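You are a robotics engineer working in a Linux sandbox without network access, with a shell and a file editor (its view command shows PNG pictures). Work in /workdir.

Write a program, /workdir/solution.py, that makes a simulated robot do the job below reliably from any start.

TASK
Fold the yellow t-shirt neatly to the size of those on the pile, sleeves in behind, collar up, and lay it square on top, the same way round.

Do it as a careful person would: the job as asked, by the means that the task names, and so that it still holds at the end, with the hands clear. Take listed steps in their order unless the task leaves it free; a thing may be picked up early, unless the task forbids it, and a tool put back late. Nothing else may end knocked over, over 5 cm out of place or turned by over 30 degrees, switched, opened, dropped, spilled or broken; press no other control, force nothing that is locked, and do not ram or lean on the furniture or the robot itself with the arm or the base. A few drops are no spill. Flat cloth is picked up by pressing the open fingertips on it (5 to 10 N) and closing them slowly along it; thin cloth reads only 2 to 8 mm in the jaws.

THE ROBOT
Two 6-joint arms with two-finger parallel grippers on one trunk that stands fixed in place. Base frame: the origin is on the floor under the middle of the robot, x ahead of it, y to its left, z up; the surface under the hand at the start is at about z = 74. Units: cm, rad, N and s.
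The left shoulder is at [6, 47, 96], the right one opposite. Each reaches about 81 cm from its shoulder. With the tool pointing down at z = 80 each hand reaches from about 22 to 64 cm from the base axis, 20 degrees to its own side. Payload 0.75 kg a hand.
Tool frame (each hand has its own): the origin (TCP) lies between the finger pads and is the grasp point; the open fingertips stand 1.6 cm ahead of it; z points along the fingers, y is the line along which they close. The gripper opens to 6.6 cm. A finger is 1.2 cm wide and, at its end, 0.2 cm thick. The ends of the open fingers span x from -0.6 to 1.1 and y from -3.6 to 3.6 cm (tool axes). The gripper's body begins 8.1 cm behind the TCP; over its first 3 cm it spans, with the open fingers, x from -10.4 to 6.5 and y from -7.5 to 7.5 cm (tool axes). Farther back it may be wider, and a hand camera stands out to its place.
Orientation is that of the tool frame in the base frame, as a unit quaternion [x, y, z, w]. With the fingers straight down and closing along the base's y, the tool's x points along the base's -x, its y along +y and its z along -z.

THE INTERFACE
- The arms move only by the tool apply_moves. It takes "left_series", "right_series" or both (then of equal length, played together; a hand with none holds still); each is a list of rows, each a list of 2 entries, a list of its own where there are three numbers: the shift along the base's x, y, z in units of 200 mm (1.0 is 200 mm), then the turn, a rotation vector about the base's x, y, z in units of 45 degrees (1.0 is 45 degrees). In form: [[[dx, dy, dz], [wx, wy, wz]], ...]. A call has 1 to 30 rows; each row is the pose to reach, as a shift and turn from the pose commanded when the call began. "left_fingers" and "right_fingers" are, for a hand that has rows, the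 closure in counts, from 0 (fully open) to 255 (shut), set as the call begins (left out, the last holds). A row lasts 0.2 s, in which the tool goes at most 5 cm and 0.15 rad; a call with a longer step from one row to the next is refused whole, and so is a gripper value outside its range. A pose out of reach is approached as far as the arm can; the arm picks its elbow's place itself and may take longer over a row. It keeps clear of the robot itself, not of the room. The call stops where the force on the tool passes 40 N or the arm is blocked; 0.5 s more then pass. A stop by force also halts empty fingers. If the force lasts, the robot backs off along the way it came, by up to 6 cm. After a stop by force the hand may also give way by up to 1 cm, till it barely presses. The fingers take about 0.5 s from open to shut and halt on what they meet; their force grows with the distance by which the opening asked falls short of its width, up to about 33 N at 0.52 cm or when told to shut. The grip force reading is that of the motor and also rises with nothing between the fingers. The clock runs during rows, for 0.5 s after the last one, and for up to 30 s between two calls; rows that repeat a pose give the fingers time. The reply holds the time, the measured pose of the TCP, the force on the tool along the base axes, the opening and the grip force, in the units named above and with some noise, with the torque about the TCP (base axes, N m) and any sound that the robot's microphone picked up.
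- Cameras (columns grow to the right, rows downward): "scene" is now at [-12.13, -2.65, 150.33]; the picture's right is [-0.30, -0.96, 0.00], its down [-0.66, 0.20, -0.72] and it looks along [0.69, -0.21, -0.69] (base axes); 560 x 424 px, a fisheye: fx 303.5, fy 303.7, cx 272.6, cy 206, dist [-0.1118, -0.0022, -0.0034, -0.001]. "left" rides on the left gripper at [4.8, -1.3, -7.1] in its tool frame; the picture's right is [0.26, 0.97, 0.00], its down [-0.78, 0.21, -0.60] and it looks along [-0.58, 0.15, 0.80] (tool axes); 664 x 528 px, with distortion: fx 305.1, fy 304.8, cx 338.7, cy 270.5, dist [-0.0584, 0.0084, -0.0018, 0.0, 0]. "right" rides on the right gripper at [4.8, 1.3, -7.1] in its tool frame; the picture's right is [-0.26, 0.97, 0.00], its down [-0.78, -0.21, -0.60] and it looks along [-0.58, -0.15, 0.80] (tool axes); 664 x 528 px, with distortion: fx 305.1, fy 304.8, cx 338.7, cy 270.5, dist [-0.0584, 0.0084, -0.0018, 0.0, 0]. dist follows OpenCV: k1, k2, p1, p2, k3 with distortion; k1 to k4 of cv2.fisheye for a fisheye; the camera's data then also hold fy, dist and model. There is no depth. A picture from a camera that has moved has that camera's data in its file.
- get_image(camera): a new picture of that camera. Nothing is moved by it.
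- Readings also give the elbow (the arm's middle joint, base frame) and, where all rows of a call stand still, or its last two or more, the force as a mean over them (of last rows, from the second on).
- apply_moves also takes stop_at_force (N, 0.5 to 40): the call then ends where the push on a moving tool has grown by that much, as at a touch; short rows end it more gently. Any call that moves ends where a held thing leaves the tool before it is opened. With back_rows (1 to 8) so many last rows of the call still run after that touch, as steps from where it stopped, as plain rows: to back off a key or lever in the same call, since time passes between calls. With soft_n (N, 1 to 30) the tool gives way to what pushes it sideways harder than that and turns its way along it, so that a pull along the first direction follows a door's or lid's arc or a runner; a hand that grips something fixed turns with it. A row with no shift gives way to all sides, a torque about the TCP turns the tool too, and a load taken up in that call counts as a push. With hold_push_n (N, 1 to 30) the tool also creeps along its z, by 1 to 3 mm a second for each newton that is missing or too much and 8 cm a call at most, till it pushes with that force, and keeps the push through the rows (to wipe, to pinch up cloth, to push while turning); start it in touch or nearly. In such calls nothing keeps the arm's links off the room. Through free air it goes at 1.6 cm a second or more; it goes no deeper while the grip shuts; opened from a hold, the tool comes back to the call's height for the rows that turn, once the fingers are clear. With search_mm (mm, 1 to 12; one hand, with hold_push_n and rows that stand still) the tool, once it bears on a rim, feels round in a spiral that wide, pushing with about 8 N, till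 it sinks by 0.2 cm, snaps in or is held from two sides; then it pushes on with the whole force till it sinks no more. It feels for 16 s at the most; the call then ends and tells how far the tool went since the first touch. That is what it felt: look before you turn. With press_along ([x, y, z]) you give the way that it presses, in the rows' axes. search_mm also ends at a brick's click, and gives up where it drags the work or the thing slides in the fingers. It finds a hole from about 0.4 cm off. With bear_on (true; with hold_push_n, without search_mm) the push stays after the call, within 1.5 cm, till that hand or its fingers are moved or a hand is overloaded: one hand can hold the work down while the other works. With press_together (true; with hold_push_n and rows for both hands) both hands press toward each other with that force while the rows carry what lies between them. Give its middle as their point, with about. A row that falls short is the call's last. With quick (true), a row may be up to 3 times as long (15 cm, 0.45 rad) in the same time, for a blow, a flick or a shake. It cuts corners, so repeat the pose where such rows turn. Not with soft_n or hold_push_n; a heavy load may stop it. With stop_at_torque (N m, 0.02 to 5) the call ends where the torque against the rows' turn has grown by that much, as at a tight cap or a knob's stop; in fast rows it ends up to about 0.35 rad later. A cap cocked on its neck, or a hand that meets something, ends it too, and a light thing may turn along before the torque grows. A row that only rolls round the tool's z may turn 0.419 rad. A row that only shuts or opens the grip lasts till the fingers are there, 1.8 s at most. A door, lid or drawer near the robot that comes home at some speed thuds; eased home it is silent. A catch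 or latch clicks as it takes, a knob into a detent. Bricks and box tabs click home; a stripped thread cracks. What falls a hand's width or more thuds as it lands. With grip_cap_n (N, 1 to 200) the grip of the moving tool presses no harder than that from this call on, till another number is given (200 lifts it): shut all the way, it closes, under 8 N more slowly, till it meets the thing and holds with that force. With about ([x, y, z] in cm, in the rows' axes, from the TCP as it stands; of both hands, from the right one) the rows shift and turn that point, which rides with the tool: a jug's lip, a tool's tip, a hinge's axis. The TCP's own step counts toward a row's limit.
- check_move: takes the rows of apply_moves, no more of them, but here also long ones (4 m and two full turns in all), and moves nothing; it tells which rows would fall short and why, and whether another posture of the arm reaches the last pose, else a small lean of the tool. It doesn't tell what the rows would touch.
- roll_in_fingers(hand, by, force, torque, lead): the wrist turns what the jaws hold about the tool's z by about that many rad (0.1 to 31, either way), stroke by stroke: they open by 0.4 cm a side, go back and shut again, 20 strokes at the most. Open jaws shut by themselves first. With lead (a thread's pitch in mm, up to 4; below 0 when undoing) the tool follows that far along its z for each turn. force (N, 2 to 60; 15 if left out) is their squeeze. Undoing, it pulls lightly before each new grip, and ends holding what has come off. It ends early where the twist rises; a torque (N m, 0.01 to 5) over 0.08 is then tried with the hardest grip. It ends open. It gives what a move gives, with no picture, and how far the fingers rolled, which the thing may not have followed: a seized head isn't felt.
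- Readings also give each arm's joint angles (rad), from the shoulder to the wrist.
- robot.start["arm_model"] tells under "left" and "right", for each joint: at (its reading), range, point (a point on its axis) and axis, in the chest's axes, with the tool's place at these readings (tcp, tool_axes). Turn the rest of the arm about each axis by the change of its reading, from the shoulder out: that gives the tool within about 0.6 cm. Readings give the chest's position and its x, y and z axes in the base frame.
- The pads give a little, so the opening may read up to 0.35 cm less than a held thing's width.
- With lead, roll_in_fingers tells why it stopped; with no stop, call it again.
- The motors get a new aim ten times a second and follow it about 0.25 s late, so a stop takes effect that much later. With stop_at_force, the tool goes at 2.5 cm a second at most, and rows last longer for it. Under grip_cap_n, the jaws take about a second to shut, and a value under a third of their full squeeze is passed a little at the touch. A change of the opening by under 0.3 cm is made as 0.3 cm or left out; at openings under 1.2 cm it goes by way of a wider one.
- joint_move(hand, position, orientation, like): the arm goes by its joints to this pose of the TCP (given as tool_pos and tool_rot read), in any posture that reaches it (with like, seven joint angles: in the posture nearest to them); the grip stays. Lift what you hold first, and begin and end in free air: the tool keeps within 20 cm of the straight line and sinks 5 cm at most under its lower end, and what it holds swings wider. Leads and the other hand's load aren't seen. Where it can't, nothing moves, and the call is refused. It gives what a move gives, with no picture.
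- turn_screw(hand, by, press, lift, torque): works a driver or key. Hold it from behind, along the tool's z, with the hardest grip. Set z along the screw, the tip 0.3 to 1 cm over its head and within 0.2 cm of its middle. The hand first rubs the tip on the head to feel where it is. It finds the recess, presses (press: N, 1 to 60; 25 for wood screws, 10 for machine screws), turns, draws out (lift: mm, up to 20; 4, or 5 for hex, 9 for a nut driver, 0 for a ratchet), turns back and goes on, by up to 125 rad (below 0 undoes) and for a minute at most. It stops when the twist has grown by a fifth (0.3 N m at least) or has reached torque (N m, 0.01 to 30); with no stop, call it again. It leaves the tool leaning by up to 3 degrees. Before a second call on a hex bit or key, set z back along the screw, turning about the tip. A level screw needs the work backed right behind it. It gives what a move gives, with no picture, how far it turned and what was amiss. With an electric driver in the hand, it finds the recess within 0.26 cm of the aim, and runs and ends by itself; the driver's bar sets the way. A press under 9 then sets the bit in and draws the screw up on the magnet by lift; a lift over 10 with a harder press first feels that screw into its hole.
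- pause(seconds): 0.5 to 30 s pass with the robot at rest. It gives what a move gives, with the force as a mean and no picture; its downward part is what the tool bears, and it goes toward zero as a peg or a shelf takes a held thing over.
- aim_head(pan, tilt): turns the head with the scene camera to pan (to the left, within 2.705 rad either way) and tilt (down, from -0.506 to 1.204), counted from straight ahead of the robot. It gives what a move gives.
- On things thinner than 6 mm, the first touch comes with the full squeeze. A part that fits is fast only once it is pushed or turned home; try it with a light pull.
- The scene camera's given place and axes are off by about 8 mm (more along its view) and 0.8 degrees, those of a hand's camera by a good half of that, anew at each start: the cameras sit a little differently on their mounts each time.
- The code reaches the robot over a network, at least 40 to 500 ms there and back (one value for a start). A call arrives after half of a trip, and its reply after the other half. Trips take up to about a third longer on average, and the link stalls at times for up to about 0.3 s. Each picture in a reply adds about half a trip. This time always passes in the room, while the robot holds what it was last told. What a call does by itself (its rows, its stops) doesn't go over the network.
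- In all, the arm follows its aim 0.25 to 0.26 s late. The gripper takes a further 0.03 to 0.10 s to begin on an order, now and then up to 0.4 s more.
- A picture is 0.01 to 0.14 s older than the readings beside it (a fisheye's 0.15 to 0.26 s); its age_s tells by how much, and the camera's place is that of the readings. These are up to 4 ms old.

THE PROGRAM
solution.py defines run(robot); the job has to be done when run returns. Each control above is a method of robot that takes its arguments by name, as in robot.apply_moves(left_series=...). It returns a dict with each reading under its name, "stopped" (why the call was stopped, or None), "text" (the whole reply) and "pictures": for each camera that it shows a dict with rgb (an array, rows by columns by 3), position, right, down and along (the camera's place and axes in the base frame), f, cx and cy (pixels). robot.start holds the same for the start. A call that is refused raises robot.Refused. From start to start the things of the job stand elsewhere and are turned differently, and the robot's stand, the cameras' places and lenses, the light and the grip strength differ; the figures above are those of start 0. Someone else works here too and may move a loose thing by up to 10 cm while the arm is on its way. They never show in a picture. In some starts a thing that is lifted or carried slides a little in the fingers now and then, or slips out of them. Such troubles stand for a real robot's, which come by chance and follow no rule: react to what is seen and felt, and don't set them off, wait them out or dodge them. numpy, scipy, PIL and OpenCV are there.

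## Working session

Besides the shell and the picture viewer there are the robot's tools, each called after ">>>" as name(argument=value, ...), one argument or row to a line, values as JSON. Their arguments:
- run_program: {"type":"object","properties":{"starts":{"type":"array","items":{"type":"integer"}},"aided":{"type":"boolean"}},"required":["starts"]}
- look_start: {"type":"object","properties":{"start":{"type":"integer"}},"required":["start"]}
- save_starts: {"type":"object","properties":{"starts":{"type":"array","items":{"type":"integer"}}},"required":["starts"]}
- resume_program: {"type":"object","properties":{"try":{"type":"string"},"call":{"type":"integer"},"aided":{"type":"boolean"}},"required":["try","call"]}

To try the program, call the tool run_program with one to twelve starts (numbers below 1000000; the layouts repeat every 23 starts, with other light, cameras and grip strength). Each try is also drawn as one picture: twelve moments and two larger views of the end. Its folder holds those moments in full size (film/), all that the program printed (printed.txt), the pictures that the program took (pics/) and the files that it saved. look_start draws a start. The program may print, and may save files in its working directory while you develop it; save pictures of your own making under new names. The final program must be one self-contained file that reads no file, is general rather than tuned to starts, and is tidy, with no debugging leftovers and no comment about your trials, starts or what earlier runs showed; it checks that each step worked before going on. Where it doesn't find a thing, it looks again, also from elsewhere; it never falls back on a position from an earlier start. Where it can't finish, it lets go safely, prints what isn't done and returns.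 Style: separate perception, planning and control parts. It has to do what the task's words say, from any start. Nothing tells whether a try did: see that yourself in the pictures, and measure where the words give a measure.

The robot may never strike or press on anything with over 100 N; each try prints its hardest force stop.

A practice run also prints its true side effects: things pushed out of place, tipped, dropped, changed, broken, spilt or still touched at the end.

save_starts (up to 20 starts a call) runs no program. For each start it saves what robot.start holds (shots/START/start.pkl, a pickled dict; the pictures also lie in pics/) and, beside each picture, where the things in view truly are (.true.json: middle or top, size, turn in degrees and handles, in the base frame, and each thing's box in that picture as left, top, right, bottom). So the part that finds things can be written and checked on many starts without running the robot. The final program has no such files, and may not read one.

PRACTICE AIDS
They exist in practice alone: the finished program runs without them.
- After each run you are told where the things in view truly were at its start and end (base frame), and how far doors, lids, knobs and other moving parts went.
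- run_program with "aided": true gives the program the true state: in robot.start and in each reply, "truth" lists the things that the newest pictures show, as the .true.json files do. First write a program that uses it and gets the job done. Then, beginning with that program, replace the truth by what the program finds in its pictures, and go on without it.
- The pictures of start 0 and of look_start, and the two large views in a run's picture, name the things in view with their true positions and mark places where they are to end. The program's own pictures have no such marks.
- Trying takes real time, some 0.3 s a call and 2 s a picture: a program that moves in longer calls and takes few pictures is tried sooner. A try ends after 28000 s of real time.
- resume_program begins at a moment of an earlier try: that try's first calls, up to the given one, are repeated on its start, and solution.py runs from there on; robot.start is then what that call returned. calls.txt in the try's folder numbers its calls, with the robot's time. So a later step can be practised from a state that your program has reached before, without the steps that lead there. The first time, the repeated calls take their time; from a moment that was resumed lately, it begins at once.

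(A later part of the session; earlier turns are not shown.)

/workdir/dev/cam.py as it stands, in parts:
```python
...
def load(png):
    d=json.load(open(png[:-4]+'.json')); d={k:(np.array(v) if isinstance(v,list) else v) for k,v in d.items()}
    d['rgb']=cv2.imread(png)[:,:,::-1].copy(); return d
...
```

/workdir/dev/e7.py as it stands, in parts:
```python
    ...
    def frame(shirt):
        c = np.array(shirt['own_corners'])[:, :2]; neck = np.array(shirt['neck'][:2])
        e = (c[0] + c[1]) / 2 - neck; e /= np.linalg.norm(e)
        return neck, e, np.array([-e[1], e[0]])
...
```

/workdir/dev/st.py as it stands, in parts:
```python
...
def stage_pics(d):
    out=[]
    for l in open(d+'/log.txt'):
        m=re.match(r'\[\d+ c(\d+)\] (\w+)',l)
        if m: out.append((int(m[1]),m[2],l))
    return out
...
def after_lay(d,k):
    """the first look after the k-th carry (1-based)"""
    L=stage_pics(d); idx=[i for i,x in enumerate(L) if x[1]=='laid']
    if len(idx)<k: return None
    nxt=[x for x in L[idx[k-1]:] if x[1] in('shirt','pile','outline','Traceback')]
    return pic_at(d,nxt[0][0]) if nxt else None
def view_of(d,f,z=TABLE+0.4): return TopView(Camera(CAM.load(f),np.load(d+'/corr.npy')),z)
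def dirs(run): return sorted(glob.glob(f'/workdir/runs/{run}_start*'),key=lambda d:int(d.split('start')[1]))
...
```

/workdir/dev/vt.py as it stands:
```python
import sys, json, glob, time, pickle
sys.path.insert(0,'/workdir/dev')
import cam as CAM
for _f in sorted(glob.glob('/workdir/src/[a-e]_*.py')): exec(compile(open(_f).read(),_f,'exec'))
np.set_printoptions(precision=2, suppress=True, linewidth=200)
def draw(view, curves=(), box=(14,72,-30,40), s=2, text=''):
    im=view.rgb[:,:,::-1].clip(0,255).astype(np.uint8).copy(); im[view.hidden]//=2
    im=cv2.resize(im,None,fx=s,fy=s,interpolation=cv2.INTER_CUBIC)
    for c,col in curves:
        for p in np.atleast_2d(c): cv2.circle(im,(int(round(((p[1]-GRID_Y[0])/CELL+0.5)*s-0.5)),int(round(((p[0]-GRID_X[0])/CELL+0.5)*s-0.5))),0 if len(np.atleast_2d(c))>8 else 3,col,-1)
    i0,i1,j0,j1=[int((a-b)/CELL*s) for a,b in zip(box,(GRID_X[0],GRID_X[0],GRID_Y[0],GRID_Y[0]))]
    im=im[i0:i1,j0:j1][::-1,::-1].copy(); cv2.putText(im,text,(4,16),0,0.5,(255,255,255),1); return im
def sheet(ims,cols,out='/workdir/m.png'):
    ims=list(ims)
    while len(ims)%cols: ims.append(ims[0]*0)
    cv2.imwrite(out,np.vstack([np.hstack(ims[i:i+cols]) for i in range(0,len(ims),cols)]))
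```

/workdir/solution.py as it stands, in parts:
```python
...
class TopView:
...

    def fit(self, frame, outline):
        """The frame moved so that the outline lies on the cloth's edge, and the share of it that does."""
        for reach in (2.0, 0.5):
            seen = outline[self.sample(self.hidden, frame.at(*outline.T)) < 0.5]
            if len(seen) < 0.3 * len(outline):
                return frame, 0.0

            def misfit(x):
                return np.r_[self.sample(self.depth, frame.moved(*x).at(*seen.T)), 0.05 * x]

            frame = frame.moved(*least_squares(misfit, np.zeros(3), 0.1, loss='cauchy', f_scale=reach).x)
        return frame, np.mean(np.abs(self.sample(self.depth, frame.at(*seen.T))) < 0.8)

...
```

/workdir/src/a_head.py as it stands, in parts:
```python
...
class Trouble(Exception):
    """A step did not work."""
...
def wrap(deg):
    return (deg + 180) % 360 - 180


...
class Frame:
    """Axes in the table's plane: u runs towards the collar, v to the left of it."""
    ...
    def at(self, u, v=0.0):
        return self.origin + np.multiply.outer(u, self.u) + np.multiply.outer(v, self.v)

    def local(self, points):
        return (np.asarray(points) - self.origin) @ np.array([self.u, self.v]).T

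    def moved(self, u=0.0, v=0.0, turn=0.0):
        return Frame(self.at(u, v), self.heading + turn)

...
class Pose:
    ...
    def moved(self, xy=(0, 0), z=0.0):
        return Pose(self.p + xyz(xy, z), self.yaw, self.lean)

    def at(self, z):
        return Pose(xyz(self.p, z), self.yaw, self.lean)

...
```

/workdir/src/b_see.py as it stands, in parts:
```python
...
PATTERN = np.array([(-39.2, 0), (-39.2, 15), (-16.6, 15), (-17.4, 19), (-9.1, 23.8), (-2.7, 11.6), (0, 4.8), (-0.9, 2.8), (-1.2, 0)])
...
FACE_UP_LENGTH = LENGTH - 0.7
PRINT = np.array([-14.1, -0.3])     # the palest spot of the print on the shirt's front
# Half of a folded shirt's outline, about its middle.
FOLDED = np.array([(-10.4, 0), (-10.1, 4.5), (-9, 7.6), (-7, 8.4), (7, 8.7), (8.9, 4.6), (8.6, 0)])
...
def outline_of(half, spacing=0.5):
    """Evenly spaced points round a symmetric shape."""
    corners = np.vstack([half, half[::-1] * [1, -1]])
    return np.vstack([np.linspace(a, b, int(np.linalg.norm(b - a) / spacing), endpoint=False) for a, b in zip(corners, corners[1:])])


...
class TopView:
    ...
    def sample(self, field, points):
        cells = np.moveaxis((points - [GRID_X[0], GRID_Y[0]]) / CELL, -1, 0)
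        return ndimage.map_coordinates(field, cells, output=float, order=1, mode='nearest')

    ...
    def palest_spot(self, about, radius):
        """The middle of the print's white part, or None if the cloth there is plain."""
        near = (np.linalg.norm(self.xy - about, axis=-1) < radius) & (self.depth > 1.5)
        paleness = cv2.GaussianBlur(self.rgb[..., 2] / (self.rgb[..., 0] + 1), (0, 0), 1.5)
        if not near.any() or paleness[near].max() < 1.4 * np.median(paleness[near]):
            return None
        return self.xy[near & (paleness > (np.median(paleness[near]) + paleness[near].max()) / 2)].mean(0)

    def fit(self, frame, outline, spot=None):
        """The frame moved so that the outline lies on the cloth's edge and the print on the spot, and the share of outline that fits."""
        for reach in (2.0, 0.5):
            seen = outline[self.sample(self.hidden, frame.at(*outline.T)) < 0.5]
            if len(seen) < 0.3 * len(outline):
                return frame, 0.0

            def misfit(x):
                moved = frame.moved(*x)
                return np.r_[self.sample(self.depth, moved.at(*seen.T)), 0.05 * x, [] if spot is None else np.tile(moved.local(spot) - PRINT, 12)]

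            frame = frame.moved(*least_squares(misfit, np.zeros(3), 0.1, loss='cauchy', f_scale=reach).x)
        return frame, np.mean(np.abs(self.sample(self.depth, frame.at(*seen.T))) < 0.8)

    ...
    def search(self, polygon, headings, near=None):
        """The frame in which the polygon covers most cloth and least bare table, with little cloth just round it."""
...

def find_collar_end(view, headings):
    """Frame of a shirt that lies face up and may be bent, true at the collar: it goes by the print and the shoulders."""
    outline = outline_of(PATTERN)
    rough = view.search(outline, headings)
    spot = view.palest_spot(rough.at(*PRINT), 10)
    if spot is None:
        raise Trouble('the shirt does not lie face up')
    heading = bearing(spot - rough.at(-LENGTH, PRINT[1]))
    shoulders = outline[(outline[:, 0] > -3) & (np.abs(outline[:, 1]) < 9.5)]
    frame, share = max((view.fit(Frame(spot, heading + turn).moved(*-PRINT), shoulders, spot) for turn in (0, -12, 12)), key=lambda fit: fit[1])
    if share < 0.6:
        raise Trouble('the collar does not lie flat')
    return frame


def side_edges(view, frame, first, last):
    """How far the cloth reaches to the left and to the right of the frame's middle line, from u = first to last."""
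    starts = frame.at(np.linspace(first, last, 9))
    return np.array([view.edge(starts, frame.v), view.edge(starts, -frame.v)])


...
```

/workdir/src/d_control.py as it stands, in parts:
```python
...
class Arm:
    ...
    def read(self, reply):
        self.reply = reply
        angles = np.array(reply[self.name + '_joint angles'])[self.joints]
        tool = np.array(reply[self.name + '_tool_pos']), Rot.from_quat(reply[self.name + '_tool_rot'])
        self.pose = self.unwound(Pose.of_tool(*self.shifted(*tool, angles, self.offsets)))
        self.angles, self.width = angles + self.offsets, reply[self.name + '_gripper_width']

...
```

View /workdir/m.png

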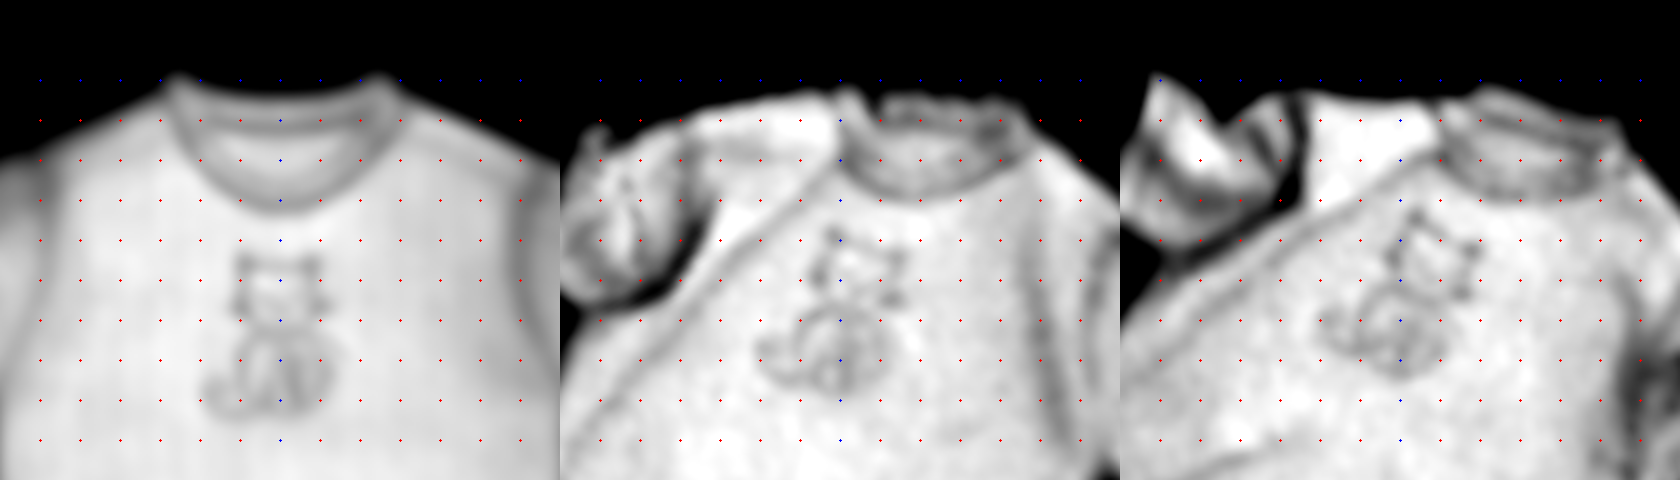

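```bash
cd /workdir; python - <<'E'
import re
p='src/b_see.py'; s=open(p).read()
s=s.replace('''PRINT = np.array([-14.1, -0.3])     # the palest spot of the print on the shirt's front
''','''# On the shirt's front: the white part of the print, and half of the dark seam below the collar's band.
PRINT = np.array([-13.8, -0.3])
NECKLINE = np.array([(-6.2, 0), (-5.9, 1.4), (-5.1, 2.9), (-3.8, 4.2), (-2.2, 5.2)])
''')
s=s.replace('''    def fit(self, frame, outline, spot=None):
        """The frame moved so that the outline lies on the cloth's edge and the print on the spot, and the share of outline that fits."""
''','''    def fit(self, frame, outline):
        """The frame moved so that the outline lies on the cloth's edge, and the share of it that does."""
''')
s=s.replace('''                moved = frame.moved(*x)
                return np.r_[self.sample(self.depth, moved.at(*seen.T)), 0.05 * x, [] if spot is None else np.tile(moved.local(spot) - PRINT, 12)]
''','''                return np.r_[self.sample(self.depth, frame.moved(*x).at(*seen.T)), 0.05 * x]
''')
a=s.index('def find_collar_end'); b=s.index('def side_edges(')
s=s[:a]+'''def find_collar(view, shirt):
    """The frame of a face-up shirt, made true at the collar by the print, the neckline and the nape."""
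    spot = view.palest_spot(shirt.at(*PRINT), 10)
    if spot is None:
        raise Trouble('the shirt does not lie face up')
    seam, nape = np.vstack([NECKLINE[:0:-1] * [1, -1], NECKLINE]), outline_of(PATTERN)
    chest = seam + 1.1 * (seam - [0.5, 0]) / np.linalg.norm(seam - [0.5, 0], axis=1)[:, None]
    nape = nape[nape[:, 0] > -1.3]
    frames = [Frame(spot, shirt.heading + swing).moved(more - PRINT[0] - 3, -PRINT[1], turn).moved(3)
              for swing in np.arange(-33, 34, 1.0) for more in np.arange(-2.4, 1.3, 0.3) for turn in (-7, 0, 7)]
    points = np.array([frame.at(*np.vstack([seam, chest, nape]).T) for frame in frames])
    light = view.sample(view.rgb[..., 0], points[:, :2 * len(seam)]) + 1
    contrast = np.clip(1 - light[:, :len(seam)] / light[:, len(seam):], -0.1, 0.13).mean(1)
    miss = np.minimum(np.abs(view.sample(view.depth, points[:, 2 * len(seam):])), 1.2).mean(1)
    best = np.argmax(contrast - 0.08 * miss)
    if contrast[best] < 0.04:
        raise Trouble('the collar does not show')
    return frames[best]


'''+s[b:]
open(p,'w').write(s)
E
cd dev; cat > z3.py <<'E'
from st import *
E=[]
for run in ('021','024','026'):
  for d in dirs(run):
    L=[l for c,k,l in stage_pics(d) if k=='shirt']; out=[]
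    for k in (1,2,3):
        f=after_lay(d,k)
        if not f or len(L)<=k: continue
        m=re.search(r'shirt \(([^)]*)\) neck err \[([^\]]*)\]',L[k]); x,y,h=map(float,m[1].split(',')); e=list(map(float,m[2].split()))
        fr=Frame((x,y),h); neck=fr.at(e[0]-0.7,e[1]); v=view_of(d,f)
        try: t0=time.time(); top=find_collar(v,fr)
        except Trouble as t: out.append(str(t)); continue
        n=top.moved(-.7).local(neck); E.append((k,*e,*n))
        if np.abs(n).max()>0.9: out.append(f'{k}: old {e} new {n.round(1)} {wrap(top.heading-h):.0f}')
    if out: print(run,d.split('start')[1],' | '.join(out))
E=np.array(E); print(time.time()-t0)
for k in (1,2,3): print(k,np.median(E[E[:,0]==k,1:],0),E[E[:,0]==k,1:].std(0))
E
python z3.py
```

```text
021 1 3: old [-0.0, 0.2] new [-0.1  5.3] -18
021 5 3: old [-1.4, 0.7] new [-1.5 -0.6] 1
021 11 2: old [-0.6, -0.5] new [-1.   0.4] 6 | the collar does not show
021 12 2: old [-0.9, -0.4] new [-1.   0.1] 2 | 3: old [-1.3, -0.7] new [-1.5  0.1] 6
024 0 3: old [-0.4, -0.7] new [-1.1 -0.3] 9
024 2 the collar does not show
024 5 2: old [-0.9, -0.1] new [-1.   0.3] 4 | 3: old [-1.3, -0.8] new [-1.7  0. ] 6
024 7 3: old [-1.9, -0.9] new [-1.4 -0.1] 4
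024 9 1: old [0.1, 5.7] new [-0.4  1.1] 7 | 2: old [-0.8, 0.6] new [-1.6  1. ] 14 | 3: old [-1.4, 0.8] new [-2.1  0.8] -4
024 12 2: old [-1.0, -0.6] new [-1.1  0.2] 3 | 3: old [-1.3, -0.5] new [-2.1  1.6] -2
026 29 3: old [-0.5, -0.5] new [-1.1 -0.9] -2
026 44 2: old [-0.2, -0.7] new [-1.7  0.8] -5
026 98 1: old [0.0, -0.8] new [-0.8  1.1] -9
026 113 1: old [-0.2, 4.6] new [-0.6  1.5] 11 | 2: old [-0.8, 0.6] new [-2.8  4.1] -16
026 136 2: old [-1.1, 2.5] new [ 0.7 -2.7] 38 | 3: old [-0.6, 2.5] new [-1.1  0.9] 8
0.06840157508850098
1 [-0.2   0.1  -0.25  0.26] [0.24 1.87 0.22 0.37]
2 [-0.3  -0.2  -0.51  0.17] [0.31 0.64 0.62 0.91]
3 [-1.05 -0.65 -0.84 -0.  ] [0.79 0.87 0.6  1.16]
```

```bash
cd /workdir; sed -n '/^def plan_turn_over/,/^def crease_points/p' runs/021_start0/solution.py; grep -n "^LIP\|^HEM\|^CORNER\|^CREASE" runs/021_start0/solution.py; python - <<'E'
import pickle
st=pickle.load(open('/workdir/shots/0/start.pkl','rb'))
print(st['arm_model']['left']['range'])
E
```

```text
def plan_turn_over(arms, shirt, pile):
    """Grips at the hem, and the way that lifts the shirt and lays it down on its back, collar to the near left."""
    def hands(frame, z, lean=0, half=HALF_WIDTH - 1.8):
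        return {h: Pose(xyz(frame.at(0, SIDE[h] * half), TABLE + z), frame.heading - SIDE[h] * 90, lean * frame.u) for h in HANDS}

    for lip in np.arange(LIP, 10, 0.2):
        hem, drop = shirt.moved(lip - LENGTH), LENGTH - 2.2 - lip
        grips = hands(hem, 0, half=HALF_WIDTH - 2)
        if all(fits_by_mount(arms[h], grips[h]) for h in HANDS):
            break
    clear = np.array([0, max(0.0, pile.at(*outline_of(FOLDED).T)[:, 1].max() + 15)])
    first, last = Frame(clear + (25.7, 25.5), -39), Frame(clear + (54, -1), -45)

    def laying(short):
        share = short / np.linalg.norm(last.origin - first.origin)
        return Frame(last.origin + (first.origin - last.origin) * share, last.heading + (first.heading - last.heading) * share)

    way = [(hands(hem.moved(1), 4), 2.5), (hands(hem.moved(6), 20, 10), 3.5),
           (hands(first.moved(4), drop + 3, 15), 3.5), (hands(first, drop + 3, 15), 2),
           (hands(first.moved(3), drop - 1, 10), 2), (hands(laying(drop / 2 + 3), drop / 2), 2.5),
           (hands(laying(5.5), 3.5), 2.5), (hands(last, 1.8), 2)]
    return grips, way, last


def crease_points(shirt, side, length):
306:LIP = 4.3                               # from the hem to where it is pinched
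307:HEM_INSET, TAUT = 2.4, 0.8
308:CREASE_AT_COLLAR, CREASE_AT_HEM = 9.0, 8.3
[[-3.05433, 3.05433], [-1.81514, 1.22173], [0.0, 0.0], [0.03491, 3.10669], [-3.05433, 3.05433], [-1.8326, 2.19911], [-3.05433, 3.05433]]
```

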